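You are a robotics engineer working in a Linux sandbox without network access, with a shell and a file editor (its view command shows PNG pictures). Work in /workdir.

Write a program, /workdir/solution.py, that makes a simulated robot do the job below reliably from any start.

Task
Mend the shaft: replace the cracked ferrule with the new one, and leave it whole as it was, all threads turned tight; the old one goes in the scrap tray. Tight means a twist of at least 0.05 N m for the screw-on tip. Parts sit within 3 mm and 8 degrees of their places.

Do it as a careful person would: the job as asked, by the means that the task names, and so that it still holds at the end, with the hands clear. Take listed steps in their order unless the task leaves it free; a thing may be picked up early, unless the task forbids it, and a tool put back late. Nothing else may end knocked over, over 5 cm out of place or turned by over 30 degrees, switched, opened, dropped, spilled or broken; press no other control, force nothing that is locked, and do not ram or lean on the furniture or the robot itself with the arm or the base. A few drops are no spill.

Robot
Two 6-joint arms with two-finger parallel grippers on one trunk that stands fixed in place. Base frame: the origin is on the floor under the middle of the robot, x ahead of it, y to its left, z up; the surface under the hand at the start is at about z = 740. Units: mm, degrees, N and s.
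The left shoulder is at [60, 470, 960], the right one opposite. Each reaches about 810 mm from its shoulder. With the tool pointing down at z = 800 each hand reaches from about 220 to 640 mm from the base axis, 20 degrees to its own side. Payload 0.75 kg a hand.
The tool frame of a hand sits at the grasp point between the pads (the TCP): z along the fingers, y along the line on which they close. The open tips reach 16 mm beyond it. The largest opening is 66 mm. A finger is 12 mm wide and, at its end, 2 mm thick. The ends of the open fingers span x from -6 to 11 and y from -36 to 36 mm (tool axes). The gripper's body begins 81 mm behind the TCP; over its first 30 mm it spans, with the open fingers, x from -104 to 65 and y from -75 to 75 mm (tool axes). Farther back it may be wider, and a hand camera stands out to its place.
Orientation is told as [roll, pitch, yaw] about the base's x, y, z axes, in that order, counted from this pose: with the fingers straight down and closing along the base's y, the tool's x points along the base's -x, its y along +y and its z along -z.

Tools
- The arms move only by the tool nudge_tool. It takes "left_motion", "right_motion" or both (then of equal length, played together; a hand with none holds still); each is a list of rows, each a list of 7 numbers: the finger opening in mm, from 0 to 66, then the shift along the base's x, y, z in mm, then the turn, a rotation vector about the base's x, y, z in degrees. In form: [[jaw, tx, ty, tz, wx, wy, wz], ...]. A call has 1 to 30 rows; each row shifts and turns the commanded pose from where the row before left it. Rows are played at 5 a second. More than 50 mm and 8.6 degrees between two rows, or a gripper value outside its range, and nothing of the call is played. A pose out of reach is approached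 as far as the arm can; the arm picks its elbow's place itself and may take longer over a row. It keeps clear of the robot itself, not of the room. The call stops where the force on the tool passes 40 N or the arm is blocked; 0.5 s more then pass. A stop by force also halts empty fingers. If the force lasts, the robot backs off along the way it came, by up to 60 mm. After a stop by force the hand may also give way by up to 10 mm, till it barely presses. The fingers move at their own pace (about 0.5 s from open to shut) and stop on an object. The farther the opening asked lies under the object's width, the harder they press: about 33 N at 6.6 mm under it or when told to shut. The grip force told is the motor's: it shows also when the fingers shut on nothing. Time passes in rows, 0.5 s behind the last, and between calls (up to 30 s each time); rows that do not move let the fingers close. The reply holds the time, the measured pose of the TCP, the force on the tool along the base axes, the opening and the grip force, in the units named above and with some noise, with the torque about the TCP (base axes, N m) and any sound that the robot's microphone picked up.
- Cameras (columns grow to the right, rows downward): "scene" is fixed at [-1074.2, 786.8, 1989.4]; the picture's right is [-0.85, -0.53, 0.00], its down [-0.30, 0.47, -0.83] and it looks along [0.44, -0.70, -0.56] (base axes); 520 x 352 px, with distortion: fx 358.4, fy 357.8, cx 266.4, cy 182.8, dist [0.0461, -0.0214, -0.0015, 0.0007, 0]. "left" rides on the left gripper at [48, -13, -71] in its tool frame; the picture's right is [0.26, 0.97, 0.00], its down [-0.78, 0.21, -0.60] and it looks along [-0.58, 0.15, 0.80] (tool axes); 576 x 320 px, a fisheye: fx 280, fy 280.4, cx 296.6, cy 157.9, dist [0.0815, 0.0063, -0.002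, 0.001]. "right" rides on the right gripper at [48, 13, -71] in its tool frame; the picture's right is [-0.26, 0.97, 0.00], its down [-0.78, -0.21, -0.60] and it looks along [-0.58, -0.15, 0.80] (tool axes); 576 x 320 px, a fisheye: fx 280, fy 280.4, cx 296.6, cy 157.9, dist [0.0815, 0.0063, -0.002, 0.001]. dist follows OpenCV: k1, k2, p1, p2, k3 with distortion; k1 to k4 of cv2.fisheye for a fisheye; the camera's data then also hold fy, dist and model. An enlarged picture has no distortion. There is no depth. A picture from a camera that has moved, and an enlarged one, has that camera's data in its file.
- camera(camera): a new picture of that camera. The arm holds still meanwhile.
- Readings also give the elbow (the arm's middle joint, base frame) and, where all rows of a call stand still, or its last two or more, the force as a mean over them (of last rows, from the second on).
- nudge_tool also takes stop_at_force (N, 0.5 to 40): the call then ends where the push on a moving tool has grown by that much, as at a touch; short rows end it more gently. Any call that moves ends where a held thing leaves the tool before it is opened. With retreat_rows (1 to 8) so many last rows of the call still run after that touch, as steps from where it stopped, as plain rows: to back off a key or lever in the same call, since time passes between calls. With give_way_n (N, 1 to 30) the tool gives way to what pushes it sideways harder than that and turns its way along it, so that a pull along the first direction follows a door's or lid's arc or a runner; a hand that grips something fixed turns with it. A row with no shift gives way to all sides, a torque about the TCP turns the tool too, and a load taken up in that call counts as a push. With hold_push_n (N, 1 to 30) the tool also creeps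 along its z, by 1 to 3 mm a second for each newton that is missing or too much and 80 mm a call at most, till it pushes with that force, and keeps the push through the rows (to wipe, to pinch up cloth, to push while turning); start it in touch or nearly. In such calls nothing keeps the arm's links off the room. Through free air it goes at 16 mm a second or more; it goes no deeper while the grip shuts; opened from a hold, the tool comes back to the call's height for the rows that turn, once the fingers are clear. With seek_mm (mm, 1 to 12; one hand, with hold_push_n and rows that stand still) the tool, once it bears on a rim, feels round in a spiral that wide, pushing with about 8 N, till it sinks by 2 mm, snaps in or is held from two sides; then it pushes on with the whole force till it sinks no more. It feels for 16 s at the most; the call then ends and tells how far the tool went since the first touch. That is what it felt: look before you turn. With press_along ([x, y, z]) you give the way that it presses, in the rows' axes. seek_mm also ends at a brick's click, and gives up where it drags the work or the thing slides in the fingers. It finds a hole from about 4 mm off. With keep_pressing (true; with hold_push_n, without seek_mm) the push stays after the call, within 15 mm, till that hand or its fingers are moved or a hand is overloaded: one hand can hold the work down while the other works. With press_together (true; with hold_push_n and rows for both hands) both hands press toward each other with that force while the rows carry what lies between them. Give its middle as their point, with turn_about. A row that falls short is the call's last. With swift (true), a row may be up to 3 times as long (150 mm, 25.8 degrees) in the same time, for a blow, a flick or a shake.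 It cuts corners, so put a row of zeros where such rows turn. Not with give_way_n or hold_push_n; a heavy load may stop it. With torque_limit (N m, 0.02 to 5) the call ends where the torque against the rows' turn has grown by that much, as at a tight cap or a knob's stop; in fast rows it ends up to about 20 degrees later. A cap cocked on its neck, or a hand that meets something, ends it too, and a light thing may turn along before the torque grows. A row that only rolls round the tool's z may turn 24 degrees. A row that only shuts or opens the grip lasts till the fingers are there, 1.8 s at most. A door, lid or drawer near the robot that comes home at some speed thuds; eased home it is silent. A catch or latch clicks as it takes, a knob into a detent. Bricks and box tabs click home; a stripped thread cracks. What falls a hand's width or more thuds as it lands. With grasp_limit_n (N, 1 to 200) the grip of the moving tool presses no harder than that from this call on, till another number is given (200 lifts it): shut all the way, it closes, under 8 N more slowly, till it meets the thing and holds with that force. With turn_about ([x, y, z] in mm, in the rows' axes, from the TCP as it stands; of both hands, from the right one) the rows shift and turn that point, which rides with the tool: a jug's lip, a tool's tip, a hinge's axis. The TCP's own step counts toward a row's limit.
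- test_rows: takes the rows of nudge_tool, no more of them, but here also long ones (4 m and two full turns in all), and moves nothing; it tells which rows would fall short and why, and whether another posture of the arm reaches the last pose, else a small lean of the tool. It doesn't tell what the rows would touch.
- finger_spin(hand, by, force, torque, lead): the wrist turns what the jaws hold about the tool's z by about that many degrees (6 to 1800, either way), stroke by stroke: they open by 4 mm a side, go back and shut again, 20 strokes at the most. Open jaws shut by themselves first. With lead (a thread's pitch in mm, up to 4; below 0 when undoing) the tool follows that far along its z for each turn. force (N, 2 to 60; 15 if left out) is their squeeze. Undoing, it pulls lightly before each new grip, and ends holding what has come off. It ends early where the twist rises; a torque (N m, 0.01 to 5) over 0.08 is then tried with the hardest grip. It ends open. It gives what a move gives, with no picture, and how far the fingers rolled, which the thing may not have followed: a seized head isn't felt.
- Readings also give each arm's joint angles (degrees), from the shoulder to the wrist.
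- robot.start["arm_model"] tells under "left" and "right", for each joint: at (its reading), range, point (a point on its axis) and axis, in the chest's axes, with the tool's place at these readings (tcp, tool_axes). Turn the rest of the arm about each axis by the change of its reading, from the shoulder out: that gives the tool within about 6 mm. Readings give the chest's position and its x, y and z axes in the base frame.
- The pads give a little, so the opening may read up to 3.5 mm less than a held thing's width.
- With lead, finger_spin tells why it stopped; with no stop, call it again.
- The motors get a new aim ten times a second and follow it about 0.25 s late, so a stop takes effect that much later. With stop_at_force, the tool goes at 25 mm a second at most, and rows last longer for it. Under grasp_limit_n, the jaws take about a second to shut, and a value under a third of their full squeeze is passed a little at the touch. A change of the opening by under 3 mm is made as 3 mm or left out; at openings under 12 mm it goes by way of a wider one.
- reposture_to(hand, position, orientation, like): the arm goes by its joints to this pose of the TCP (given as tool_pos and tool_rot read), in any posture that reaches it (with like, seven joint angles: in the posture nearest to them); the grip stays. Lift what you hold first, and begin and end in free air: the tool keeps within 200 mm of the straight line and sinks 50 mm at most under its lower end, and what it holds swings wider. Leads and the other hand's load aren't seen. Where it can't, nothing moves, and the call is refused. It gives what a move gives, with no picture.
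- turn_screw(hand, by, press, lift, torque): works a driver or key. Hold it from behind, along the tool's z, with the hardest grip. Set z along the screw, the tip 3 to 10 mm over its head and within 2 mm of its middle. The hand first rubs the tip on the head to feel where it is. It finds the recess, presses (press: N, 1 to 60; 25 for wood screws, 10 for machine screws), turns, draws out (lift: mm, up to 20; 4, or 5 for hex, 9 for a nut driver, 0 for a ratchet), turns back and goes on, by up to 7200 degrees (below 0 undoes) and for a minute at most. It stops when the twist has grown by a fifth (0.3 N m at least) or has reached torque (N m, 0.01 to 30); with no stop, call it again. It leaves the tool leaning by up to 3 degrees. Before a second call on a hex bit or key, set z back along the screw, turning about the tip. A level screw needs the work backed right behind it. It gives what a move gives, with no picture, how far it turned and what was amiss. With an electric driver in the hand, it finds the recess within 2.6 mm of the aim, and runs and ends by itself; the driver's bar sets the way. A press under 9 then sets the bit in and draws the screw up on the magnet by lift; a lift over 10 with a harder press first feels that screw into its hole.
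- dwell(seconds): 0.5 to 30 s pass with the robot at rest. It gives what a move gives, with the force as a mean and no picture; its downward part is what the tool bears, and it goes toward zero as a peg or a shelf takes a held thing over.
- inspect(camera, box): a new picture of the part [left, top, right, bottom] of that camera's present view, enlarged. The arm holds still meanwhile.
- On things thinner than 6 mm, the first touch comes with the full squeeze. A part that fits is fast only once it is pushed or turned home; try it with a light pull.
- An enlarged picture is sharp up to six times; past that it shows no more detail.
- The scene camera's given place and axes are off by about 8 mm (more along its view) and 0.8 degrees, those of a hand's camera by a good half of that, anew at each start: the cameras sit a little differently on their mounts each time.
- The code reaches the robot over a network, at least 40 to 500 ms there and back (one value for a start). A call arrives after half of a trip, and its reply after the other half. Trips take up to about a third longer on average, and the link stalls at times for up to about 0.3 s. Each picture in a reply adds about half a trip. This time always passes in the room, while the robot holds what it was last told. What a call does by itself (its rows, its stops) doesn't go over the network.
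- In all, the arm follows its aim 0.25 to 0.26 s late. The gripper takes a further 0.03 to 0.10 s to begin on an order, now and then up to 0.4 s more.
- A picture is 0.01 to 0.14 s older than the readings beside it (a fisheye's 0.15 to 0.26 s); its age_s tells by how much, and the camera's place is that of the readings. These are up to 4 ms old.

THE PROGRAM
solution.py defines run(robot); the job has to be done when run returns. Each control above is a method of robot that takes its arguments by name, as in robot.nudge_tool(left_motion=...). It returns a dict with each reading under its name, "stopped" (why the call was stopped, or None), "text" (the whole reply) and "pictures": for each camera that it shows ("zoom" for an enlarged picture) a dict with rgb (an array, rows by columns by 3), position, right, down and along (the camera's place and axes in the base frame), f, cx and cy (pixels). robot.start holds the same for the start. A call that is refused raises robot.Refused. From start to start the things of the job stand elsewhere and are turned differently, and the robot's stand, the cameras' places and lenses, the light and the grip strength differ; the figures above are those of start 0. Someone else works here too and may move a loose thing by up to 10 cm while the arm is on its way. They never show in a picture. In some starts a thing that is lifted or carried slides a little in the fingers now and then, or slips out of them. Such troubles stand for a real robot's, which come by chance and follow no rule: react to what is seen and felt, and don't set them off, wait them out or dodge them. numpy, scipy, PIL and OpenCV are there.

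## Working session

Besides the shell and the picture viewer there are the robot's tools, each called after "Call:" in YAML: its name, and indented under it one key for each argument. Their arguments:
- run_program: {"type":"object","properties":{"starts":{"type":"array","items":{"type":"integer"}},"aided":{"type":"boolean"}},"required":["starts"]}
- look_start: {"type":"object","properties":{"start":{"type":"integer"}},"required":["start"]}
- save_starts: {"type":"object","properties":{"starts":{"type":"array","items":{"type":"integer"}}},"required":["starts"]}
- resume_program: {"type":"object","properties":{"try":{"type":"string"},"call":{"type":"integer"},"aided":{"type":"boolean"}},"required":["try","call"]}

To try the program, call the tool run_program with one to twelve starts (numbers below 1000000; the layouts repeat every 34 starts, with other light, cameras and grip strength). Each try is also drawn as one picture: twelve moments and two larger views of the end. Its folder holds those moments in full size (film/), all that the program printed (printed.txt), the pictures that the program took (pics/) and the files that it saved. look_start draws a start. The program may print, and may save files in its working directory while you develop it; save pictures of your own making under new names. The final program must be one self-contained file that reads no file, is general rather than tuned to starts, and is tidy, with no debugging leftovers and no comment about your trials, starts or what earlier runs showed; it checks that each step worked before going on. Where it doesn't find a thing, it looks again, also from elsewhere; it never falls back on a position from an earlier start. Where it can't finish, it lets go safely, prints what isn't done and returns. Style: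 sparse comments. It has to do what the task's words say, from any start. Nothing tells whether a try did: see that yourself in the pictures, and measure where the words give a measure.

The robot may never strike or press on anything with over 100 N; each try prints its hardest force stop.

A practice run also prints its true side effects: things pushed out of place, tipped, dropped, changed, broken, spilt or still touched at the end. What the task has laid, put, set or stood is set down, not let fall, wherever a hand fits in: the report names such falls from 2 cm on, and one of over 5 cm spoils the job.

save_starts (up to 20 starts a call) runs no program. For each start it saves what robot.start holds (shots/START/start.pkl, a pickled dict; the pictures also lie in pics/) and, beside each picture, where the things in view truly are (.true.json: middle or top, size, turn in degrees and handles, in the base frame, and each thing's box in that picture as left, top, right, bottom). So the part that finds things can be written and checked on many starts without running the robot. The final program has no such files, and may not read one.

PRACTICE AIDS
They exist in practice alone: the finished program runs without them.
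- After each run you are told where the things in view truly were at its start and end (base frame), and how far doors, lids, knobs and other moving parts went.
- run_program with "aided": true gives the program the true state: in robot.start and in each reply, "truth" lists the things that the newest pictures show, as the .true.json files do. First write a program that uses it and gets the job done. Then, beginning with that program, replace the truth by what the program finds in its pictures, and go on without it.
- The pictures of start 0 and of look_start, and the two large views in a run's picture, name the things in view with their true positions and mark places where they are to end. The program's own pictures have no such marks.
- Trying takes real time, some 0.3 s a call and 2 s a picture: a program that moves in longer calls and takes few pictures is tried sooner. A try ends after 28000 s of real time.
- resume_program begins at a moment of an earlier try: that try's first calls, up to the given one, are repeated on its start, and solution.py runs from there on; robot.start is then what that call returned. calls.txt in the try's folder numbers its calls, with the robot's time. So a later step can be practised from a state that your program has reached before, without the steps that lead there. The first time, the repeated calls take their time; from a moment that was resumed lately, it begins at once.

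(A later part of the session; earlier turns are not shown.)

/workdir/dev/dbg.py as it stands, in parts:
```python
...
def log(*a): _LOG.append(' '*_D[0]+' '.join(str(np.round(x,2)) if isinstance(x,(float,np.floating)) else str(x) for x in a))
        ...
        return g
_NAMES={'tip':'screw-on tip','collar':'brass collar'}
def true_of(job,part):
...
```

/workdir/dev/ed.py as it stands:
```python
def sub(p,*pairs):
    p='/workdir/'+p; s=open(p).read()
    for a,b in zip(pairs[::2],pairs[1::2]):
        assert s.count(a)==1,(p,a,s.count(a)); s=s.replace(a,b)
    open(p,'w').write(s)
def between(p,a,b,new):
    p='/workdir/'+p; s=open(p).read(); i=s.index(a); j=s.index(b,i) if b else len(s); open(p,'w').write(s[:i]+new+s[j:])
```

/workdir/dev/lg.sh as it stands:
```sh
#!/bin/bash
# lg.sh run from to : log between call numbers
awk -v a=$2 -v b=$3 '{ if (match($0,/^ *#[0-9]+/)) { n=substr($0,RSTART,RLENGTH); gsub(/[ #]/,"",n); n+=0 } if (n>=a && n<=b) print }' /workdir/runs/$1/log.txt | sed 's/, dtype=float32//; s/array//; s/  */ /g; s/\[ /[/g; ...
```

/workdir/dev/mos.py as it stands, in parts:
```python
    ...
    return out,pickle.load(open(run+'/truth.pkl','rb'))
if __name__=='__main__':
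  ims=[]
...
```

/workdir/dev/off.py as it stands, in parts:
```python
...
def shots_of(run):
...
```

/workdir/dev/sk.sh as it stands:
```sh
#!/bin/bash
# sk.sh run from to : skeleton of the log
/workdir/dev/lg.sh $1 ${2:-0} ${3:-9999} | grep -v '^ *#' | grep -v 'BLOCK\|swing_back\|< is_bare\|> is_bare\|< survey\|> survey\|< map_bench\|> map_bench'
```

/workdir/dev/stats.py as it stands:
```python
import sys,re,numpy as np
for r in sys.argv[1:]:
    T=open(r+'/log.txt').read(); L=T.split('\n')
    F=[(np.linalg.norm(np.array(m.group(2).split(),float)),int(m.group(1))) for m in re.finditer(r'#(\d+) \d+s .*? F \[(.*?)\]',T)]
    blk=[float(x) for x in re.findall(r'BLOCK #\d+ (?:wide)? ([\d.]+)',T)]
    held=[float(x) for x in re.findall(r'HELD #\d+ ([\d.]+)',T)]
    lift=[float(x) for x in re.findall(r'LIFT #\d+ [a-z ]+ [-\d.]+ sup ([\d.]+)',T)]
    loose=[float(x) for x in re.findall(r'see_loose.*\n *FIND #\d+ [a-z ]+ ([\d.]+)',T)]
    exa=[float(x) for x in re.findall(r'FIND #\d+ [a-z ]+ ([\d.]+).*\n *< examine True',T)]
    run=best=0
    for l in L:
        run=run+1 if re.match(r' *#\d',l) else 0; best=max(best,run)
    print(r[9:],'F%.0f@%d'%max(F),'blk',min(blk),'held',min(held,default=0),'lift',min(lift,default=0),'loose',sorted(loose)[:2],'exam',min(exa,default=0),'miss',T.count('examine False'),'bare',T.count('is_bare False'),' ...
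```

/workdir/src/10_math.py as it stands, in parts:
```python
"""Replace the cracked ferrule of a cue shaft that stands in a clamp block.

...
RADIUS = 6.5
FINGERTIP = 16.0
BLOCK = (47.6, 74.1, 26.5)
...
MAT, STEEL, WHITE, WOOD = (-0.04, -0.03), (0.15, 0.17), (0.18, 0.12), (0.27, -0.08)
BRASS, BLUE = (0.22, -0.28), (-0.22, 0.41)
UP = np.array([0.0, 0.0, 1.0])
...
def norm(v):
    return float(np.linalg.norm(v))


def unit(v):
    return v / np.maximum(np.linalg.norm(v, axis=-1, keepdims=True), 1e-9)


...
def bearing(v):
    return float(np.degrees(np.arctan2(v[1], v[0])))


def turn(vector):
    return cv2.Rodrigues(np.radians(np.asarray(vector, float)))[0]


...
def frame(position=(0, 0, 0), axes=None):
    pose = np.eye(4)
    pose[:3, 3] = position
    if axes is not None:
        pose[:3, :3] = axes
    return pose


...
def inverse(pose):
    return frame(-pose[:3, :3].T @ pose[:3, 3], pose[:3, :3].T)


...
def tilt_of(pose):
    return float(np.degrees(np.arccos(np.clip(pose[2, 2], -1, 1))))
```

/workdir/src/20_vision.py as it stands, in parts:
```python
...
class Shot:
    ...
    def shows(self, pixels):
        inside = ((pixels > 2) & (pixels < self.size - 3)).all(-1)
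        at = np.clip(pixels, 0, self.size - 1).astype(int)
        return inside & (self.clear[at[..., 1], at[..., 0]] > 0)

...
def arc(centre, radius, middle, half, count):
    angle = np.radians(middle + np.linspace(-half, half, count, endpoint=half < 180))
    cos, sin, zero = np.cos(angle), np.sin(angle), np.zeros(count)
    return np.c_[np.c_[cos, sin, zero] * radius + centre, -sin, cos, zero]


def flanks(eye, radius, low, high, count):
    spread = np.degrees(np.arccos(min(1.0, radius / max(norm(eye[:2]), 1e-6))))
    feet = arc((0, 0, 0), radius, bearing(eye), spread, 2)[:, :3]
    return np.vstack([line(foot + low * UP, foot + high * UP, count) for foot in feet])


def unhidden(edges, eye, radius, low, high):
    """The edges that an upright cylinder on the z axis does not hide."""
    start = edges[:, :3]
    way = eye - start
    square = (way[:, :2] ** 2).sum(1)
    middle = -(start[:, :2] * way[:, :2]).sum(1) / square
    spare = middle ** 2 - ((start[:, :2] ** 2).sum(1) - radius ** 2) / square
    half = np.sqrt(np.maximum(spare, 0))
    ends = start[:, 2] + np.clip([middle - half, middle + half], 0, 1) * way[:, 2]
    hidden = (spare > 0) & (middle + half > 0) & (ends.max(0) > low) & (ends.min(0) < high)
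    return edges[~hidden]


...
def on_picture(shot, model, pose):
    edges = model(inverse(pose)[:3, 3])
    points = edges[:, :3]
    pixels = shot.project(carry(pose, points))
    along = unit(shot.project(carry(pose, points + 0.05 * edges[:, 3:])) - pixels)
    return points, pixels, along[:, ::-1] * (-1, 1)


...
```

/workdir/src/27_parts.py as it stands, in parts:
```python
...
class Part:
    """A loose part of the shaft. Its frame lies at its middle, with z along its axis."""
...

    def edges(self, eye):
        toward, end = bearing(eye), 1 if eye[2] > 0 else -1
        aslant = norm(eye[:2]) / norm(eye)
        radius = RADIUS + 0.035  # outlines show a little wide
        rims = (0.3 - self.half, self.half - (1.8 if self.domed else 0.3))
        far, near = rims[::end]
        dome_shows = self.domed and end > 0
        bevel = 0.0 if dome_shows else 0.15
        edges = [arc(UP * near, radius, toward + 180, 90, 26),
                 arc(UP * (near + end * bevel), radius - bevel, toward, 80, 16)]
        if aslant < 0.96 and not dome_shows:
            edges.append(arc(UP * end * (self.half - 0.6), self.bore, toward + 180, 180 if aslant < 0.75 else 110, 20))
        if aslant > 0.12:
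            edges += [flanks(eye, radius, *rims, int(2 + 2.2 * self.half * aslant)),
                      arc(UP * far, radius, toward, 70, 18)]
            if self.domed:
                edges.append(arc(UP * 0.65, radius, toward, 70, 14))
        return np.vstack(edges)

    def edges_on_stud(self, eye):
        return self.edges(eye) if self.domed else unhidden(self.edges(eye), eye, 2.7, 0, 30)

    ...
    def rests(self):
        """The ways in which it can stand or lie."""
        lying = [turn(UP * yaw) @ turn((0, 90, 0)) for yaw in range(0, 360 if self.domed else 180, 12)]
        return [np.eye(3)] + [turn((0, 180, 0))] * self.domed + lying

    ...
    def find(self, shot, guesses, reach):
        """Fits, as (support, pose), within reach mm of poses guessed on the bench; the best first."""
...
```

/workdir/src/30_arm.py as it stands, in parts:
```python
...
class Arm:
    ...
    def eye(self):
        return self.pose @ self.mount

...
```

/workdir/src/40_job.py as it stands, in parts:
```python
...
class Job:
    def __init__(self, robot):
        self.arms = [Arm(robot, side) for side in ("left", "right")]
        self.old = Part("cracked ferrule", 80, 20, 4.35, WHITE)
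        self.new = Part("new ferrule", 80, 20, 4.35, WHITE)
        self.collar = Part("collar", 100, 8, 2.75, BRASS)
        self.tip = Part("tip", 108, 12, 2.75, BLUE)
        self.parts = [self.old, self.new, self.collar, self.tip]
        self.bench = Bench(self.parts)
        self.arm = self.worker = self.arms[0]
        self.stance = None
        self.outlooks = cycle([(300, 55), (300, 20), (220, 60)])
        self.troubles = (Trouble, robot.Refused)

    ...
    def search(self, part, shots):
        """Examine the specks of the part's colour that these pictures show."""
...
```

View /workdir/runs/032_start27/film.png

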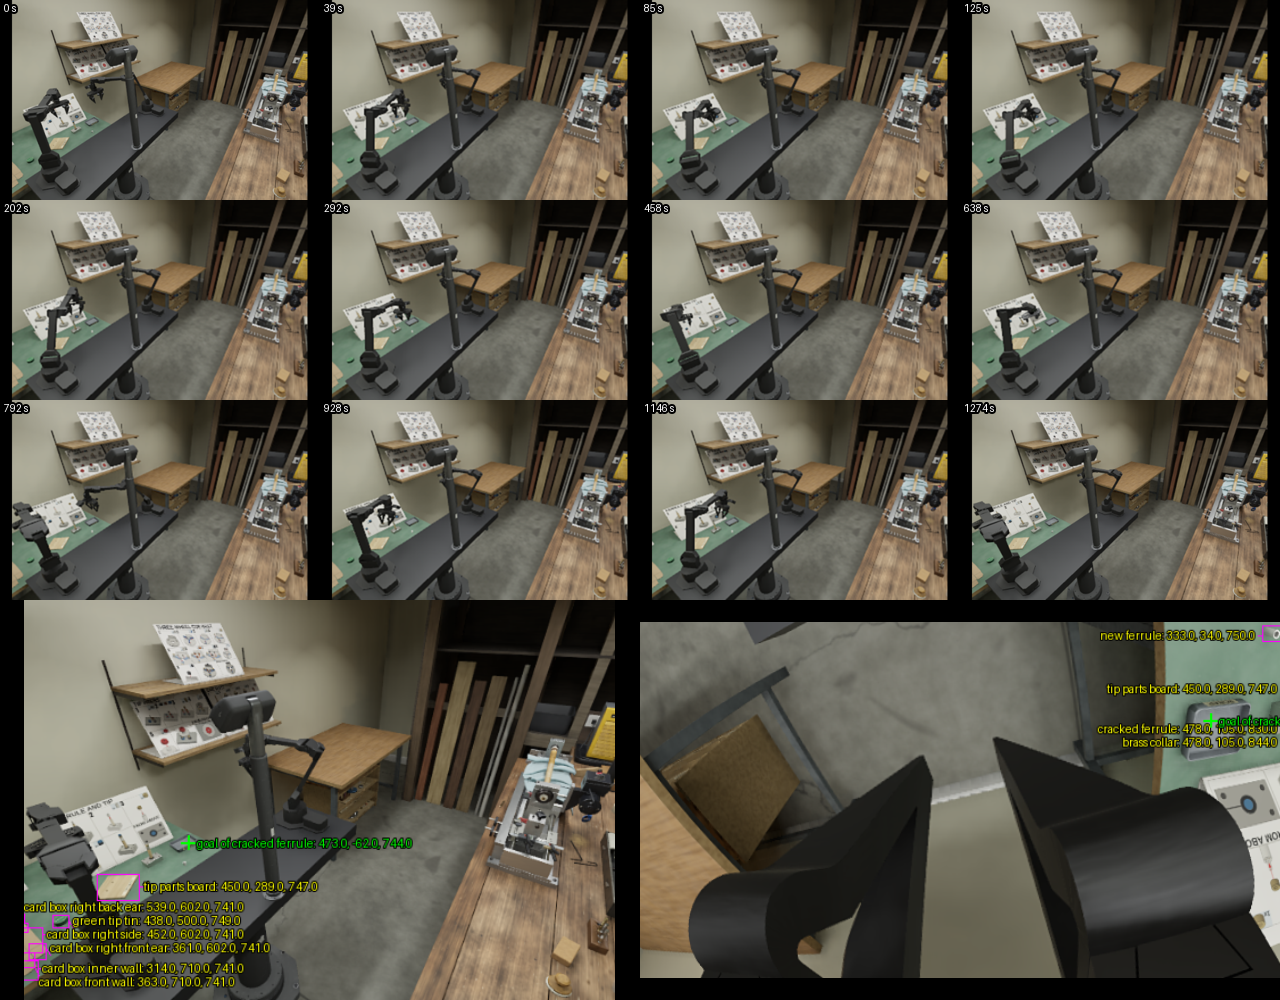

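```bash
cd /workdir && python3 dev/stats.py runs/032_* | cut -c1-200; dev/sk.sh 032_start25 331 620 | grep -v "< examine False\|LIFT\|RESIST" | cut -c1-130 | head -90
```

```text
start22 F10@274 blk 0.57 held 0.52 lift 0.47 loose [0.56, 0.58] exam 0.83 miss 1 bare 0 run 9 low ['1.4', '0.1', '0.2', '1.1', '0.0', '1.1', '0.2'] chk ['0.5', '0.0', '0.2', '4.1', '-0.2']
start25 F12@310 blk 0.71 held 0.44 lift 0.71 loose [0.51, 0.54] exam 0.65 miss 17 bare 0 run 15 low ['-0.5', '0.4', '-0.3', '-0.1', '2.0', '1.7', '0.9', '-1.4'] chk ['0.0', '-0.3', '-0.1']
start27 F7@195 blk 0.79 held 0.98 lift 0.8 loose [] exam 0.84 miss 120 bare 0 run 15 low [] chk []
start28 F11@92 blk 0.69 held 0.65 lift 0.67 loose [0.59, 0.65] exam 0.77 miss 0 bare 0 run 9 low ['-0.5', '0.5', '0.5', '-0.2', '-1.2'] chk ['0.1', '0.1', '0.0', '-0.1']
start29 F10@89 blk 0.65 held 0.71 lift 0.52 loose [0.63, 0.66] exam 0.86 miss 0 bare 0 run 9 low ['0.3', '0.0', '-1.4'] chk ['-0.0', '0.1', '0.0', '-0.3']
start30 F12@312 blk 0.27 held 0.63 lift 0.67 loose [0.61, 0.61] exam 0.8 miss 0 bare 0 run 8 low ['1.0', '0.3', '0.7', '7.0', '-0.0', '-1.0'] chk ['0.1', '-0.0', '0.4']
start31 F9@459 blk 0.79 held 0.5 lift 0.74 loose [0.4, 0.53] exam 0.65 miss 1 bare 0 run 9 low ['0.5', '0.3', '-0.0', '1.0', '-0.6', '-1.2'] chk ['-0.0', '0.0', '-0.1', '-0.2']
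start32 F10@127 blk 0.6 held 0.61 lift 0.61 loose [0.21, 0.66] exam 0.82 miss 37 bare 0 run 15 low ['-0.0', '-0.0', '-0.0', '1.4', '0.1', '-0.0', '-1.3'] chk ['0.1', '-0.3', '0.0']
 TROUBLE the tip slipped out of the fingers
> recover tip
 > check_shaft tip
> fit tip
 > fetch tip [441.12 -138.97 848.] ..
 > locate tip
 MAP tray (([339.5, -208.5]), 'ERR [3.37 -6.53 -12.] tilt 0 yaw -102.0', 82) [524. -150.]
 > search tip ..
 > examine tip [345.5 -135. 750.]
 FIND #358 tip 0.96 [343.33 -135.67 748.8] tilt 180.0 col1 cr0 ERR [0.2 -3.71 2.8] tilt 180 yaw -161.0
 < examine True
 < search True
 > park tip
 > pick tip [343.33 -128.39 762.5]
 > see_loose tip
 FIND #361 tip 0.57 [343.34 -131.55 747.1] tilt 180.0 col1 cr0 ERR [0.22 0.42 1.1] tilt 180 yaw -161.0
 > see_loose tip
 FIND #363 tip 0.57 [343.17 -131.6 746.72] tilt 180.0 col1 cr0 ERR [0.04 0.37 0.72] tilt 180 yaw -161.0
 HOLD [5.57 0. 14.94] -134.86
 HELD #371 0.44 [4.54 0.36 14.97] -135.39 tilt 179.41 ERR [0.04 0.86 -0.12] tilt 179 yaw -157.0
 > put_away
 > set_down [340.05 -70.54 757.13] [348.5 -79.5 740.]
 HELD #376 0.47 [4.54 0.24 14.74] -136.9 tilt 101.84 ERR [-2.21 -1.67 2.7] tilt 101 yaw 50.0
 > lower [340.05 -70.54 757.07] 1.5 6
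 < lower 2.07
 > locate tip
 > examine tip [349.3 -78.25 749.67]
 FIND #388 tip 0.57 [347.94 -70.79 742.48] tilt 90.0 col0 cr0 ERR [-3.18 2.18 -4.52] tilt 90 yaw 44.0
 MAP tray (([339.5, -208.5]), 'ERR [3.37 -6.53 -12.] tilt 0 yaw -102.0', 75) [524. -151.5]
 > search tip ..
 > examine tip [353. -81. 750.]
 FIND #406 tip 0.58 [350.4 -72.54 742.07] tilt 90.0 col0 cr0 ERR [-0.72 0.43 -4.93] tilt 90 yaw 44.0
 > examine tip [492.5 70.5 750.]
 FIND #408 tip 0.26 [485.88 71.46 748.54] tilt 90.0 col0 cr0 ERR [134.76 144.43 1.54] tilt 90 yaw 44.0
 > examine tip [222.5 -385.5 750.]
 > examine tip [443. -54. 750.]
 FIND #410 tip 0.29 [440.33 -51.1 750.7] tilt 90.0 col0 cr0 ERR [89.21 21.87 3.7] tilt 90 yaw 44.0
 > examine tip [330.5 -13.5 750.]
 FIND #412 tip 0.5 [331.75 -6.58 752.91] tilt 90.0 col0 cr0 ERR [-19.37 66.39 5.91] tilt 90 yaw 44.0
 > examine tip [474.5 -111. 750.]
 FIND #414 tip 0.32 [469.95 -110.55 750.84] tilt 90.0 col0 cr0 ERR [118.83 -37.58 3.84] tilt 90 yaw 44.0
 > examine tip [377. 114. 750.]
 FIND #416 tip 0.42 [375.48 112.08 749.19] tilt 90.0 col0 cr0 ERR [24.36 185.04 2.19] tilt 90 yaw 44.0
 > examine tip [342.5 -210. 750.]
 FIND #418 tip 0.6 [342.25 -208.15 756.1] tilt 0.0 col0 cr1 ERR [-8.87 -135.18 9.1] tilt 90 yaw 44.0
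 < search False
 MAP tray (([339.5, -207.]), 'ERR [3.37 -5.03 -12.] tilt 0 yaw -102.0', 75) [524. -150.98]
 > search tip ..
 > examine tip [353. -79.5 750.]
 FIND #450 tip 0.59 [350.18 -72.82 742.71] tilt 90.0 col0 cr0 ERR [-0.94 0.15 -4.29] tilt 90 yaw 44.0
 > examine tip [492.5 70.5 750.]
 FIND #452 tip 0.26 [485.69 71.31 748.41] tilt 90.0 col0 cr0 ERR [134.57 144.28 1.41] tilt 90 yaw 44.0
 > examine tip [444.5 -54. 750.]
 FIND #454 tip 0.33 [440.07 -50.56 750.1] tilt 90.0 col0 cr0 ERR [88.94 22.41 3.1] tilt 90 yaw 44.0
 > examine tip [330.5 -10.5 750.]
 FIND #456 tip 0.5 [331.47 -6.78 752.6] tilt 90.0 col0 cr0 ERR [-19.65 66.19 5.6] tilt 90 yaw 44.0
 > examine tip [224. -387. 750.]
 > examine tip [378.5 111. 750.]
 FIND #458 tip 0.53 [375.98 100.91 745.21] tilt 90.0 col0 cr0 ERR [24.86 173.88 -1.79] tilt 90 yaw 44.0
 > examine tip [342.5 -210. 750.]
 FIND #460 tip 0.63 [342.17 -208.13 755.8] tilt 0.0 col0 cr1 ERR [-8.95 -135.17 8.8] tilt 90 yaw 44.0
 > examine tip [474.5 -109.5 750.]
 FIND #462 tip 0.51 [465.73 -107.68 739.19] tilt 90.0 col0 cr0 ERR [114.61 -34.71 -7.81] tilt 90 yaw 44.0
 < search False
 > learn
 MOUNT True [47.16 -12.06 -71.98 -31.47 -24.05 72.08]
 MAP tray (([335., -207.]), 'ERR [-1.13 -5.03 -12.] tilt 0 yaw -102.0', 75) [519.01 -148.56]
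 > search tip ..
 > examine tip [353. -72. 750.]
 FIND #497 tip 0.72 [350.54 -72.03 750.61] tilt 90.0 col1 cr0 ERR [-0.58 0.94 3.61] tilt 90 yaw 44.0
 < examine True
 < search True
 > park tip
 > pick tip [348. -69.34 762.41]
 > see_loose tip
 FIND #501 tip 0.65 [349.7 -74.76 744.9] tilt 90.0 col1 cr1 ERR [-1.42 -1.79 -2.1] tilt 90 yaw 44.0
 > see_loose tip
 FIND #503 tip 0.75 [349.46 -74.96 745.72] tilt 90.0 col1 cr0 ERR [-1.67 -2. -1.28] tilt 90 yaw 44.0
 HOLD [3.54 0. 10.64] -90.1
 HELD #509 0.57 [4.82 0.1 7.94] -90.61 tilt 90.51 ERR [-0.96 -2.25 2.12] tilt 90 yaw 44.0
 > put_away
 > set_down [427.7 -250.04 754.39] [423.5 -247.5 740.]
 HELD #514 0.58 [4.66 0.15 8.12] -90.92 tilt 90.23 ERR [0.93 -0.07 2.51] tilt 89 yaw -121.0
 > lower [427.7 -250.04 754.6] 1.5 6
 < lower 1.71
 > locate tip
 > examine tip [425.38 -246.73 748.22]
 FIND #525 tip 0.65 [427.55 -248.34 743.8] tilt 90.0 col1 cr0 ERR [3.43 -0.37 -3.2] tilt 90 yaw -121.0
 < examine True
 > park tip
```

```bash
cd /workdir && cat dev/tile.py; dev/sk.sh 032_start25 525 620 | grep -v "< examine False\|LIFT\|RESIST" | cut -c1-130 | head -50; python3 dev/tile.py 2>&1 | head -3
```

```text
import cv2,numpy as np,sys,os
# tile.py out cols size files...   (hand pictures are turned upright)
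out=sys.argv[1]; cols=int(sys.argv[2]); S=int(sys.argv[3]); ims=[]
for f in sys.argv[4:]:
    im=cv2.imread(f)
    if 'scene' not in f and 'film' not in f: im=im[::-1,::-1]
    k=S/im.shape[1]; im=cv2.resize(im,None,fx=k,fy=k,interpolation=cv2.INTER_AREA if k<1 else cv2.INTER_CUBIC)
    cv2.putText(im,os.path.basename(f)[:-4],(4,16),0,0.5,(0,255,255),1); ims.append(im)
rows=[]
for i in range(0,len(ims),cols):
    g=ims[i:i+cols]; H=max(a.shape[0] for a in g); r=np.zeros((H,S*cols,3),np.uint8)
    for j,a in enumerate(g): r[:a.shape[0],j*S:j*S+a.shape[1]]=a[:,:S]
    rows.append(r)
cv2.imwrite(out,np.vstack(rows))
 > see_loose tip
 FIND #528 tip 0.54 [425.55 -247.5 745.92] tilt 90.0 col1 cr0 ERR [1.42 0.47 -1.08] tilt 90 yaw -121.0
 > see_loose tip
 FIND #530 tip 0.51 [425.68 -247.76 745.95] tilt 90.0 col1 cr0 ERR [1.55 0.21 -1.05] tilt 90 yaw -121.0
 HOLD [4.01 -0. 13.56] 60.1
 HELD #537 0.57 [4.08 -0.08 13.56] 60.3 tilt 89.78 ERR [1.85 0.12 -1.51] tilt 89 yaw -122.0
 > put_away
 > set_down [425.16 -254. 759.98] [423.5 -247.5 740.]
 HELD #542 0.69 [7.18 0.19 8.19] 60.17 tilt 15.47 ERR [3.48 -4.85 1.34] tilt 15 yaw 139.0
 > lower [425.16 -254. 758.36] 1.5 6
 < lower 0.99
 > locate tip
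 > examine tip [425.84 -253.24 748.47]
 FIND #552 tip 0.93 [426.11 -250.34 746.16] tilt 0.0 col1 cr0 ERR [2.98 -1.38 0.16] tilt 0 yaw 138.0
 < examine True
 > pick tip [426.91 -250.34 759.16]
 > see_loose tip
 FIND #555 tip 0.95 [425.19 -250.01 746.39] tilt 0.0 col1 cr0 ERR [2.06 -1.04 0.39] tilt 0 yaw 138.0
 > see_loose tip
 FIND #557 tip 0.83 [425.08 -250.06 746.34] tilt 0.0 col1 cr0 ERR [1.96 -1.09 0.34] tilt 0 yaw 138.0
 HOLD [1.35 -0. 12.99] 0.22
 HELD #563 0.87 [1.54 -0.01 12.55] 0.72 tilt 0.88 ERR [2.16 0.08 0.49] tilt 0 yaw 138.0
 > put_on tip
 HELD #566 0.8 [1.51 -0.02 12.57] 0.8 tilt 0.14 ERR [-0.12 -0.11 0.36] tilt 1 yaw -60.0
 > lower [439.86 -138.55 872.59] 1.5 5.5
 < lower -1.49
 > tighten
 > screw_on
Traceback (most recent call last):
  File "/workdir/dev/tile.py", line 3, in <module>
    out=sys.argv[1]; cols=int(sys.argv[2]); S=int(sys.argv[3]); ims=[]
```

```bash
cd /workdir && R=runs/032_start25; python3 dev/tile.py /tmp/t1.png 4 320 $R/v361_find.jpg $R/v371_held.jpg $R/v388_find.jpg $R/v406_find.jpg $R/v497_find.jpg $R/v503_find.jpg $R/v509_held.jpg $R/v525_find.jpg $R/v528_find.jpg $R/v530_find.jpg $R/v537_held.jpg $R/v542_held.jpg
```

```text
(no output)
```

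View /tmp/t1.png

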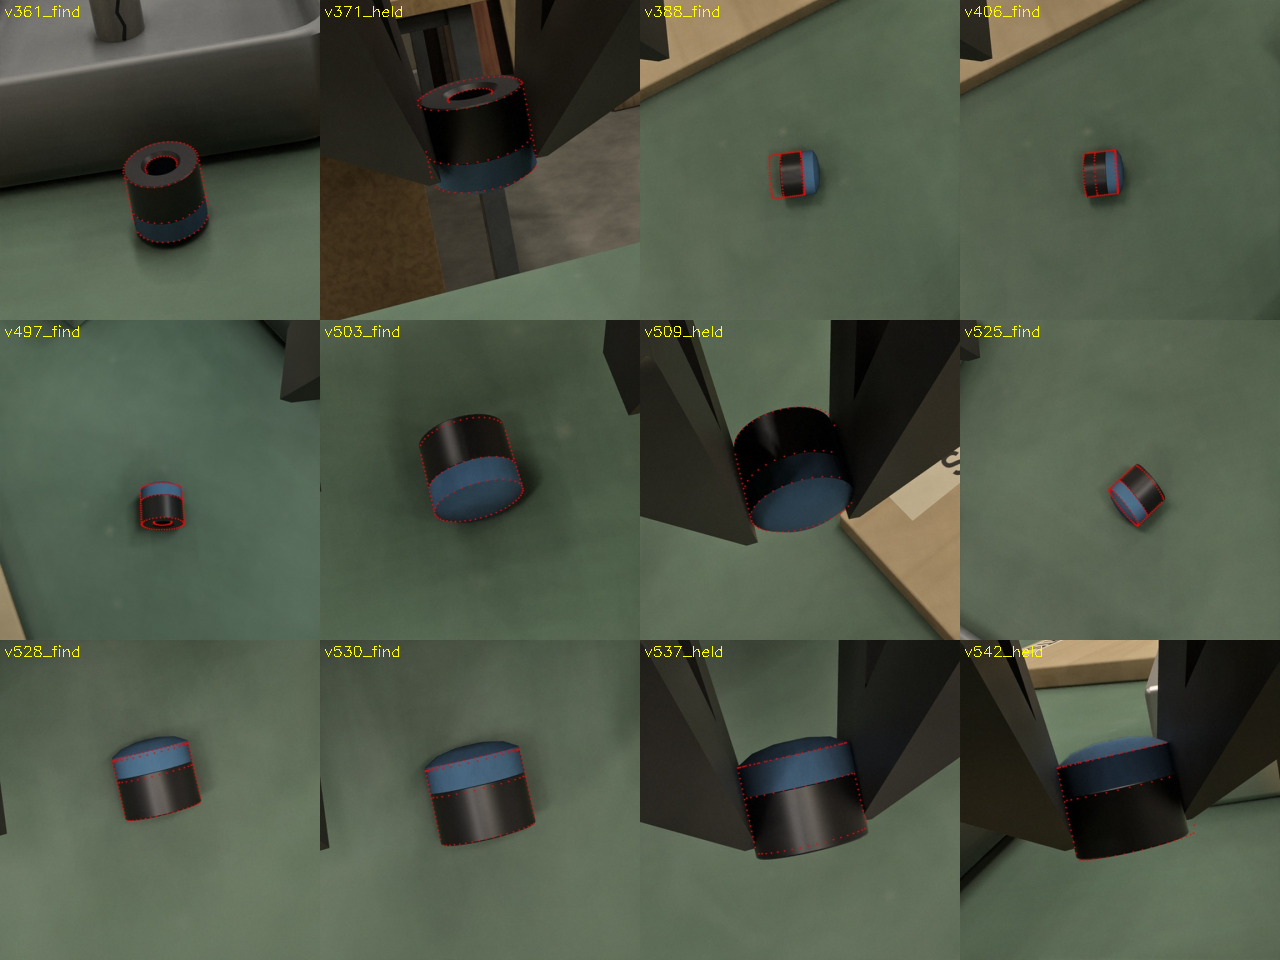

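```bash
cd /workdir && dev/sk.sh 032_start32 315 640 | grep -v "< examine False\|LIFT\|RESIST\|> examine" | sed 's/new ferrule/nf/' | cut -c1-110 | head -75; echo; dev/sk.sh 032_start31 340 440 | grep -v "< examine False\|LIFT\|RESIST\|> see_loose" | cut -c1-130 | head -50
```

```text
 FIND #319 nf 0.99 [360.62 79.57 758.34] tilt 0.0 col1 cr0 ERR [-0.19 0.32 -0.66] tilt 0 yaw -58.0
 < examine True
 > pick nf [359.34 77.35 773.47]
 > see_loose nf
 FIND #322 nf 0.21 [361.21 87.68 763.2] tilt 0.0 col0 cr0 ERR [23.98 -54.75 4.2] tilt 0 yaw -55.0
 TROUBLE the nf is no longer where it was
> recover nf
 > check_shaft nf
> fit nf
 > fetch nf [434.81 -43.78 820.] ..
 > locate nf
 FIND #333 nf 0.33 [371.16 65.99 756.37] tilt 90.0 col0 cr0 ERR [41.91 -98.83 -2.63] tilt 0 yaw -54.0
 MAP tray (([329., -153.]), 'ERR [1.23 -1.49 -12.] tilt 0 yaw 90.0', -82) [525.97 25.46]
 > search nf ..
 FIND #351 nf 0.89 [327.34 -154.35 752.44] tilt 0.0 col1 cr0 ERR [-1.91 -319.17 -6.56] tilt 0 yaw -54.0
 FIND #353 nf 0.55 [326.83 -24.98 734.31] tilt 0.0 col0 cr0 ERR [-2.42 -189.8 -24.69] tilt 0 yaw -54.0
 FIND #355 nf 0.96 [328.47 163.85 758.41] tilt 0.0 col1 cr0 ERR [-0.78 -0.98 -0.59] tilt 0 yaw -54.0
 < examine True
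 < search True
 > park nf
 > pick nf [326.87 157.89 773.2]
 > see_loose nf
 FIND #358 nf 0.82 [329.23 163.49 758.17] tilt 0.0 col1 cr0 ERR [-0.02 -1.33 -0.83] tilt 0 yaw -54.0
 > see_loose nf
 FIND #360 nf 0.82 [329.39 163.76 758.06] tilt 0.0 col0 cr0 ERR [0.14 -1.06 -0.94] tilt 0 yaw -54.0
 HOLD [5.55 -0. 15.5] 40.07
 HELD #366 0.72 [4.75 0.09 15.09] 38.86 tilt 1.33 ERR [-0.67 -1.41 -1.28] tilt 1 yaw -53.0
 > put_away
 > set_down [463.96 -196.95 764.73] [461. -192. 740.]
 HELD #371 0.63 [4.92 0.13 14.89] 38.89 tilt 0.65 ERR [1.43 -0.78 1.54] tilt 1 yaw -9.0
 > lower [463.96 -196.95 764.69] 1.5 6
 < lower 1.46
 > locate nf
 FIND #380 nf 0.96 [460.38 -190.6 750.73] tilt 0.0 col1 cr0 ERR [-0.34 0.49 0.73] tilt 0 yaw -9.0
 < examine True
 > pick nf [459.88 -190.1 765.16]
 > see_loose nf
 FIND #383 nf 0.87 [461.08 -190.81 751.23] tilt 0.0 col1 cr0 ERR [0.36 0.27 1.23] tilt 0 yaw -9.0
 > see_loose nf
 FIND #385 nf 0.87 [461.05 -190.69 751.08] tilt 0.0 col1 cr0 ERR [0.33 0.4 1.08] tilt 0 yaw -9.0
 HOLD [3.15 -0. 13.84] 11.87
 HELD #396 0.82 [3.67 -0.03 14.23] 12.76 tilt 1.0 ERR [0.59 0.08 1.] tilt 0 yaw -13.0
 > put_on nf
 DROP nf
 TROUBLE the nf slipped out of the fingers
> recover nf
 > check_shaft nf
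> fit nf
 > fetch nf [434.81 -43.78 820.] ..
 > locate nf
 MAP tray (([329., -153.]), 'ERR [1.23 -1.49 -12.] tilt 0 yaw 90.0', -82) [525.52 28.32]
 > search nf ..
 FIND #425 nf 0.98 [452.29 -188.13 751.21] tilt 0.0 col1 cr0 ERR [-0.11 -0.33 1.21] tilt 0 yaw -23.0
 < examine True
 < search True
 > pick nf [451.94 -187.52 765.65]
 > see_loose nf
 FIND #428 nf 0.88 [452.62 -188.73 750.86] tilt 0.0 col1 cr0 ERR [0.21 -0.93 0.86] tilt 0 yaw -23.0
 > see_loose nf
 FIND #430 nf 0.91 [452.77 -188.85 751.03] tilt 0.0 col1 cr0 ERR [0.37 -1.05 1.03] tilt 0 yaw -23.0
 HOLD [3.9 -0. 13.13] 11.81
 HELD #436 0.91 [3.6 -0.02 13.14] 12.46 tilt 0.62 ERR [0.16 -0.01 1.35] tilt 0 yaw -23.0
 > put_on nf
 HELD #439 0.81 [3.59 -0.04 13.29] 12.63 tilt 0.43 ERR [-0.59 -0.01 0.27] tilt 0 yaw -99.0
 > lower [435.2 -43.33 877.76] 1.5 5.5
 > lower [435.2 -43.33 843.76] 1.5 2
 < lower 0.13
 > check_shaft nf
 < check_shaft 0.14
> fit collar
 > fetch collar [434.81 -43.78 840.] ..
 > locate collar
 FIND #462 collar 0.82 [326.74 -24.72 740.35] tilt 0.0 col1 cr0 ERR [-0.04 0.39 -3.65] tilt 0 yaw -59.0
 < examine True
 > pick collar [327.09 -24.11 756.39]

 MAP tray (([348.5, 6.]), 'ERR [-0.32 0.89 -12.] tilt 0 yaw -77.0', -75) [556.35 100.92]
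 > search tip ..
 > examine tip [386. 91.5 750.]
 FIND #351 tip 0.91 [388.2 91.69 747.36] tilt 180.0 col1 cr0 ERR [-0.15 0.89 1.36] tilt 180 yaw -100.0
 < examine True
 < search True
 > park tip
 > pick tip [388.2 98.97 761.05]
 FIND #354 tip 0.63 [389.83 89.92 747.1] tilt 180.0 col1 cr0 ERR [1.48 -0.87 1.1] tilt 180 yaw -100.0
 FIND #356 tip 0.53 [389.38 89.49 746.86] tilt 180.0 col1 cr0 ERR [1.02 -1.3 0.86] tilt 180 yaw -100.0
 HOLD [4.28 -0. 15.22] -135.03
 HELD #364 0.53 [3.92 -0.08 15.66] -135.59 tilt 179.7 ERR [-0. 0.99 -0.23] tilt 180 yaw -99.0
 > put_away
 > set_down [353.08 130.3 758.07] [350. 118.5 740.]
 HELD #370 0.5 [4.18 -0.13 15.03] -136.45 tilt 101.18 ERR [0.64 -2.2 2.] tilt 101 yaw 38.0
 > lower [353.08 130.3 757.48] 1.5 6
 < lower 1.04
 > locate tip
 > examine tip [351.07 118.09 748.61]
 FIND #381 tip 0.65 [349.19 124.89 754.93] tilt 90.0 col1 cr1 ERR [-1.85 2.59 7.93] tilt 90 yaw 164.0
 < examine True
 > park tip
 > pick tip [346.65 114.12 764.53]
 FIND #384 tip 0.63 [351.15 120.61 753.96] tilt 90.0 col1 cr0 ERR [0.12 -1.69 6.96] tilt 90 yaw 164.0
 FIND #386 tip 0.57 [351.44 120.61 751.08] tilt 90.0 col1 cr0 ERR [0.4 -1.69 4.08] tilt 90 yaw 164.0
 TROUBLE the fingers missed the tip
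> recover tip
 > check_shaft tip
> fit tip
 > fetch tip [469.88 104.14 848.] ..
 > locate tip
 > examine tip [351.44 120.61 751.08]
 FIND #402 tip 0.1 [350.55 94.71 758.1] tilt 90.0 col0 cr0 ERR [76.22 -165.57 11.1] tilt 90 yaw -55.0
 MAP tray (([348.5, 6.]), 'ERR [-0.32 0.89 -12.] tilt 0 yaw -77.0', -75) [555.9 101.25]
 > search tip ..
 > examine tip [275. 265.5 750.]
 FIND #420 tip 0.72 [271.47 263.63 754.86] tilt 90.0 col1 cr0 ERR [-2.87 3.35 7.86] tilt 90 yaw -55.0
 < examine True
 < search True
 > park tip
 > pick tip [277.3 267.99 768.05]
 FIND #423 tip 0.4 [273.46 257.05 743.95] tilt 90.0 col1 cr1 ERR [-0.88 -3.23 -3.05] tilt 90 yaw -55.0
 TROUBLE the tip is no longer where it was
> recover tip
 > check_shaft tip
> fit tip
 > fetch tip [469.88 104.14 848.] ..
 > locate tip
 > examine tip [271.47 263.63 754.86]
 FIND #434 tip 0.71 [271.39 262.97 754.84] tilt 90.0 col1 cr0 ERR [-2.95 2.69 7.84] tilt 90 yaw -55.0
```

```bash
cd /workdir && cat dev/off.py dev/ed.py; R=runs/032_start31; python3 dev/tile.py /tmp/t1.png 4 320 $R/v381_find.jpg $R/v384_find.jpg $R/v386_find.jpg $R/v420_find.jpg $R/v423_find.jpg $R/v434_find.jpg $R/v437_find.jpg $R/v439_find.jpg
```

```text
import pickle,glob,types,numpy as np
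np.set_printoptions(precision=2,suppress=True,linewidth=200)
for _f in sorted(glob.glob('/workdir/src/*.py')): exec(compile(open(_f).read(),_f,'exec'))
def fake(s): return types.SimpleNamespace(start=pickle.load(open(f'/workdir/shots/{s%34}/start.pkl','rb')))
def shots_of(run):
    S=pickle.load(open(f'/workdir/runs/{run}/shots.pkl','rb')); st=fake(int(run.split('start')[1])); arms={s:Arm(st,s) for s in('left','right')}
    files=sorted(f for f in glob.glob(f'/workdir/runs/{run}/pics/*.png') if not f.split('/')[-1].startswith('000'))
    files.sort(key=lambda f:int(f.split('/')[-1].split('_')[0])); num={s['n']:f for s,f in zip(S,files)}
    def get(n):
        s=next(x for x in S if x['n']==n); a=arms[s['side']]; a.joints,a.gap,a.mount,a.errors,a.held=s['joints'],s['gap'],s['mount'],s['errors'],s['held']
        im=cv2.imread(num[n])
        return a._shot(dict(s['picture'],rgb=im[...,::-1])),a,s
    return get,S,num
def sub(p,*pairs):
    p='/workdir/'+p; s=open(p).read()
    for a,b in zip(pairs[::2],pairs[1::2]):
        assert s.count(a)==1,(p,a,s.count(a)); s=s.replace(a,b)
    open(p,'w').write(s)
def between(p,a,b,new):
    p='/workdir/'+p; s=open(p).read(); i=s.index(a); j=s.index(b,i) if b else len(s); open(p,'w').write(s[:i]+new+s[j:])
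```

View /tmp/t1.png

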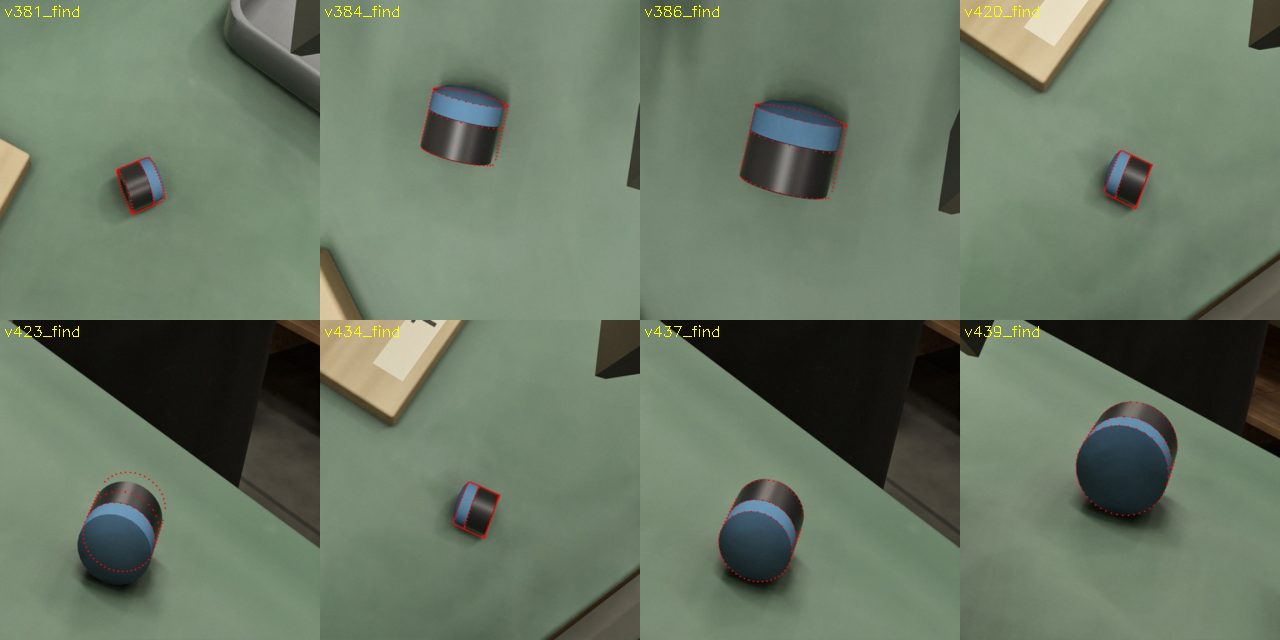

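```bash
cd /workdir && cp -r src keep/src032 && cat > dev/t6.py <<'E'
import sys,re,time
sys.path.insert(0,'/workdir/dev')
from off import *
N={'tip':'screw-on tip','collar':'brass collar'}
P={p.name:p for p in (Part("cracked ferrule", 80, 20, 4.35, WHITE),Part("new ferrule", 80, 20, 4.35, WHITE),Part("collar", 100, 8, 2.75, BRASS),Part("tip", 108, 12, 2.75, BLUE))}
def cases(run):
    """(kind, n, part, true position, true tilt, found position)"""
    kind=None
    for l in open(f'/workdir/runs/{run}/log.txt'):
        m=re.search(r'> (examine|see_loose)',l)
        if m: kind=m.group(1)
        m=re.search(r'FIND #(\d+) ([a-z ]+) ([\d.]+) \[(.*?)\] tilt ([\d.]+).*ERR \[(.*?)\] tilt (\d+)',l)
        if m and 'stale' not in l:
            f=np.array(m.group(4).split(),float); e=np.array(m.group(6).split(),float)
            if norm(e)<14: yield kind,int(m.group(1)),P[m.group(2)],f-e,int(m.group(7)),e,float(m.group(3))
def draw(shot,part,pose,fn):
    im=np.ascontiguousarray(shot.rgb[...,::-1]).astype(np.uint8)
    _,px,_=on_picture(shot,part.edges,inverse(shot.eye)@pose)
    for u in px[shot.shows(px)]: cv2.circle(im,tuple(int(v) for v in u*16),14,(0,0,255),-1,16,4)
    cv2.imwrite(fn,im)
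if __name__=='__main__':
  only=sys.argv[1]
  for run in sys.argv[2:]:
    run=run.split('/')[-1]
    get,S,num=shots_of(run); last={}
    for kind,n,part,true,tilt,e,sup in cases(run):
        if only=='odd' and not(45<tilt<135 or tilt>135 and part.domed): continue
        shot,a,s=get(n); t=time.time()
        if kind=='examine': fits=part.find(shot,[frame(true+(4,-3,3),ax) for ax in part.rests()],22)
        elif part.name in last: fits=part.find(shot,part.near(last[part.name],shot) if hasattr(part,'near') else [last[part.name]],8)
        else: continue
        last[part.name]=fits[0][1]
        print(run[4:],n,kind[:4],part.name[:6],tilt,'old %.2f'%sup,np.round(e,1),'new %.2f'%fits[0][0],np.round(fits[0][1][:3,3]-true,1),'t%.0f y%.0f'%(tilt_of(fits[0][1]),bearing(fits[0][1][:,2])),'%.1fs'%(time.time()-t))
        draw(shot,part,fits[0][1],f'/tmp/f_{run[9:]}_{n}.jpg')
E
python3 - <<'E'
import sys; sys.path.insert(0,'/workdir/dev')
from ed import *
between('src/27_parts.py','    def edges(self, eye):','    def edges_on_stud','''    def edges(self, eye):
        toward, end = bearing(eye), 1 if eye[2] > 0 else -1
        aslant = norm(eye[:2]) / norm(eye)
        radius = RADIUS + 0.035  # outlines show a little wide
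        rims = (0.3 - self.half, self.half - (DOME_HEIGHT if self.domed else 0.3))
        far, near = rims[::end]
        dome_shows = self.domed and end > 0
        bevel = 0.0 if dome_shows else 0.15
        edges = [arc(UP * (near + end * bevel), radius - bevel, toward, 80, 16)]
        if aslant < (0.93 if dome_shows else 0.985):
            edges.append(arc(UP * near, radius, toward + 180, 90, 26))
        if aslant < 0.96 and not dome_shows:
            edges.append(arc(UP * end * (self.half - 0.6), self.bore, toward + 180, 180 if aslant < 0.75 else 110, 20))
        if aslant > 0.12:
            edges += [flanks(eye, radius, *rims, int(2 + 2.2 * self.half * aslant)),
                      arc(UP * far, radius, toward, 70, 18)]
        if self.domed and aslant > 0.12:
            edges += [arc(UP * 0.65, radius, toward, 70, 14), dome_edges(eye, self.half)]
        return np.vstack(edges)

''')
sub('src/20_vision.py','def unhidden(','''def dome_edges(eye, top):
    radius = (RADIUS ** 2 + DOME_HEIGHT ** 2) / (2 * DOME_HEIGHT)
    way = eye - UP * (top - radius)
    axes = turn(UP * bearing(way)) @ turn((0, np.degrees(np.arccos(unit(way)[2])), 0))
    nearer = radius ** 2 / norm(way)
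    ring = arc(UP * nearer, np.sqrt(max(radius ** 2 - nearer ** 2, 0)), 180, 30, 22)
    ring = np.c_[ring[:, :3] @ axes.T + UP * (top - radius), ring[:, 3:] @ axes.T]
    return ring[ring[:, 2] > top - DOME_HEIGHT]


def unhidden(''')
sub('src/10_math.py','FINGERTIP = 16.0','DOME_HEIGHT = 1.8\nFINGERTIP = 16.0')
E
python3 dev/t6.py odd runs/032_* runs/031_* runs/030_*
```

```text
start22 132 exam tip 180 old 0.84 [0.8 0.3 0.9] new 0.84 [0.8 0.2 0.8] t180 y0 0.2s
start22 358 exam tip 180 old 0.85 [2.3 0.1 1.1] new 0.84 [2.3 0.1 1. ] t180 y0 0.1s
start22 361 see_ tip 180 old 0.62 [2.4 2.  1.8] new 0.61 [2.4 2.  1.8] t180 y0 0.0s
start22 363 see_ tip 180 old 0.58 [2.8 2.1 1.1] new 0.58 [2.8 2.1 1.2] t180 y0 0.0s
start25 358 exam tip 180 old 0.96 [ 0.2 -3.7  2.8] new 0.95 [ 0.2 -3.7  2.6] t180 y0 0.1s
start25 361 see_ tip 180 old 0.57 [0.2 0.4 1.1] new 0.56 [0.2 0.4 1.1] t180 y0 0.0s
start25 363 see_ tip 180 old 0.57 [0.  0.4 0.7] new 0.60 [0.  0.5 0.8] t180 y0 0.0s
start25 388 exam tip 90 old 0.57 [-3.2  2.2 -4.5] new 0.74 [ 0.7 -1.7 -4.6] t90 y-46 0.1s
start25 406 exam tip 90 old 0.58 [-0.7  0.4 -4.9] new 0.72 [ 0.8 -1.3 -4.6] t90 y-46 0.1s
start25 450 exam tip 90 old 0.59 [-0.9  0.2 -4.3] new 0.76 [ 0.5 -1.5 -4.1] t90 y-46 0.1s
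start25 497 exam tip 90 old 0.72 [-0.6  0.9  3.6] new 0.75 [-0.6  0.9  3.6] t90 y-46 0.1s
start25 501 see_ tip 90 old 0.65 [-1.4 -1.8 -2.1] new 0.67 [-1.2 -2.  -1.3] t90 y-46 0.0s
start25 503 see_ tip 90 old 0.75 [-1.7 -2.  -1.3] new 0.72 [-1.7 -2.  -1.2] t90 y-46 0.0s
start25 525 exam tip 90 old 0.65 [ 3.4 -0.4 -3.2] new 0.70 [ 3.5 -0.3 -3.5] t90 y150 0.1s
start25 528 see_ tip 90 old 0.54 [ 1.4  0.5 -1.1] new 0.78 [ 0.9  0.8 -1.5] t90 y150 0.0s
start25 530 see_ tip 90 old 0.51 [ 1.6  0.2 -1. ] new 0.74 [ 1.1  0.5 -1.3] t90 y150 0.0s
start30 33 exam new fe 90 old 0.81 [-0.2 -2.3  3.9] new 0.80 [ 0.8 -0.7 -1.5] t90 y173 0.1s
start30 200 exam new fe 90 old 0.86 [-0.7 -1.6  2.8] new 0.80 [ 0.2 -0.4 -1.6] t90 y173 0.1s
start30 216 see_ new fe 90 old 0.79 [3.6 2.3 2.7] new 0.79 [3.5 2.3 2.5] t90 y172 0.0s
start30 218 see_ new fe 90 old 0.73 [3.4 2.  1.9] new 0.80 [ 2.7  2.3 -0.7] t90 y172 0.0s
start31 351 exam tip 180 old 0.91 [-0.2  0.9  1.4] new 0.91 [-0.1  0.9  1.3] t180 y0 0.1s
start31 354 see_ tip 180 old 0.63 [ 1.5 -0.9  1.1] new 0.63 [ 1.5 -0.9  1.1] t180 y0 0.0s
start31 356 see_ tip 180 old 0.53 [ 1.  -1.3  0.9] new 0.56 [ 1.  -1.2  0.9] t180 y0 0.0s
start31 381 exam tip 90 old 0.65 [-1.8  2.6  7.9] new 0.83 [ 0.3  0.2 -1.3] t90 y-104 0.1s
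start31 384 see_ tip 90 old 0.63 [ 0.1 -1.7  7. ] new 0.75 [ 1.8 -0.8 -2.8] t90 y-104 0.0s
start31 386 see_ tip 90 old 0.57 [ 0.4 -1.7  4.1] new 0.73 [ 1.4 -1.2 -2.3] t90 y-104 0.0s
start31 420 exam tip 90 old 0.72 [-2.9  3.4  7.9] new 0.78 [-0.4  1.  -1.7] t90 y37 0.1s
start31 423 see_ tip 90 old 0.40 [-0.9 -3.2 -3. ] new 0.83 [ 1.8 -1.2 -3.2] t90 y37 0.0s
start31 434 exam tip 90 old 0.71 [-3.   2.7  7.8] new 0.76 [-0.5  0.3 -1.8] t90 y37 0.1s
start31 437 see_ tip 90 old 0.86 [ 1.4 -1.7 -3.1] new 0.85 [ 1.4 -1.7 -3.1] t90 y37 0.0s
start31 439 see_ tip 90 old 0.89 [ 1.5 -2.  -2.9] new 0.90 [ 1.5 -2.  -2.9] t90 y37 0.0s
start11 33 exam new fe 90 old 0.86 [-0.9 -0.4  0. ] new 0.86 [-0.9 -0.3 -0.1] t90 y90 0.1s
start11 297 exam new fe 90 old 0.90 [-2.9 -1.  -0.4] new 0.91 [-3.  -1.1 -0.4] t90 y90 0.1s
start11 302 see_ new fe 90 old 0.72 [2.7 0.  4.6] new 0.80 [3.  1.  0.7] t90 y89 0.0s
start11 304 see_ new fe 90 old 0.86 [ 2.7 -0.3  4.4] new 0.80 [3.3 0.4 0.9] t90 y89 0.0s
```

```bash
cd /workdir && python3 dev/tile.py /tmp/t1.png 4 320 runs/030_start11/v304_find.jpg /tmp/f_11_304.jpg runs/032_start30/v218_find.jpg /tmp/f_30_218.jpg /tmp/f_31_386.jpg /tmp/f_25_530.jpg /tmp/f_25_363.jpg /tmp/f_25_388.jpg; dev/sk.sh 030_start11 300 316 | cut -c1-140;  dev/sk.sh 032_start30 216 228 | cut -c1-140
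```

```text
 > see_loose new ferrule
 FIND #302 new ferrule 0.72 [407.96 203.67 750.58] tilt 90.0 col1 cr0 ERR [2.71 0.02 4.58] tilt 90 yaw 90.0
 > see_loose new ferrule
 FIND #304 new ferrule 0.86 [407.92 203.31 750.43] tilt 90.0 col1 cr0 ERR [2.68 -0.34 4.43] tilt 90 yaw 90.0
 HOLD [3.73 0. 12.86] -124.88
 HELD #311 0.75 [3.69 -0.48 13.] -125.76 tilt 90.54 ERR [1.79 -0.72 3.7] tilt 90 yaw -16.0
 > put_away
 > set_down [286.21 5.46 762.72] [282.5 0. 740.]
 HELD #316 0.73 [3.74 -0.43 13.13] -125.02 tilt 169.99 ERR [1.94 2.14 0.32] tilt 170 yaw 60.0
 > see_loose new ferrule
 FIND #218 new ferrule 0.73 [323.35 63.47 748.94] tilt 90.0 col1 cr0 ERR [3.42 2.04 1.94] tilt 90 yaw -97.0
 HOLD [4.72 -0. 13.43] -124.8
 HELD #224 0.8 [4.32 -0.35 14.07] -126.51 tilt 91.84 ERR [2.56 1.05 2.3] tilt 90 yaw -97.0
 > put_away
 > set_down [286.25 5.8 763.85] [282.5 0. 740.]
 HELD #229 0.74 [4.35 -0.28 14.06] -126.66 tilt 171.66 ERR [3.18 1.36 1.09] tilt 170 yaw 84.0
```

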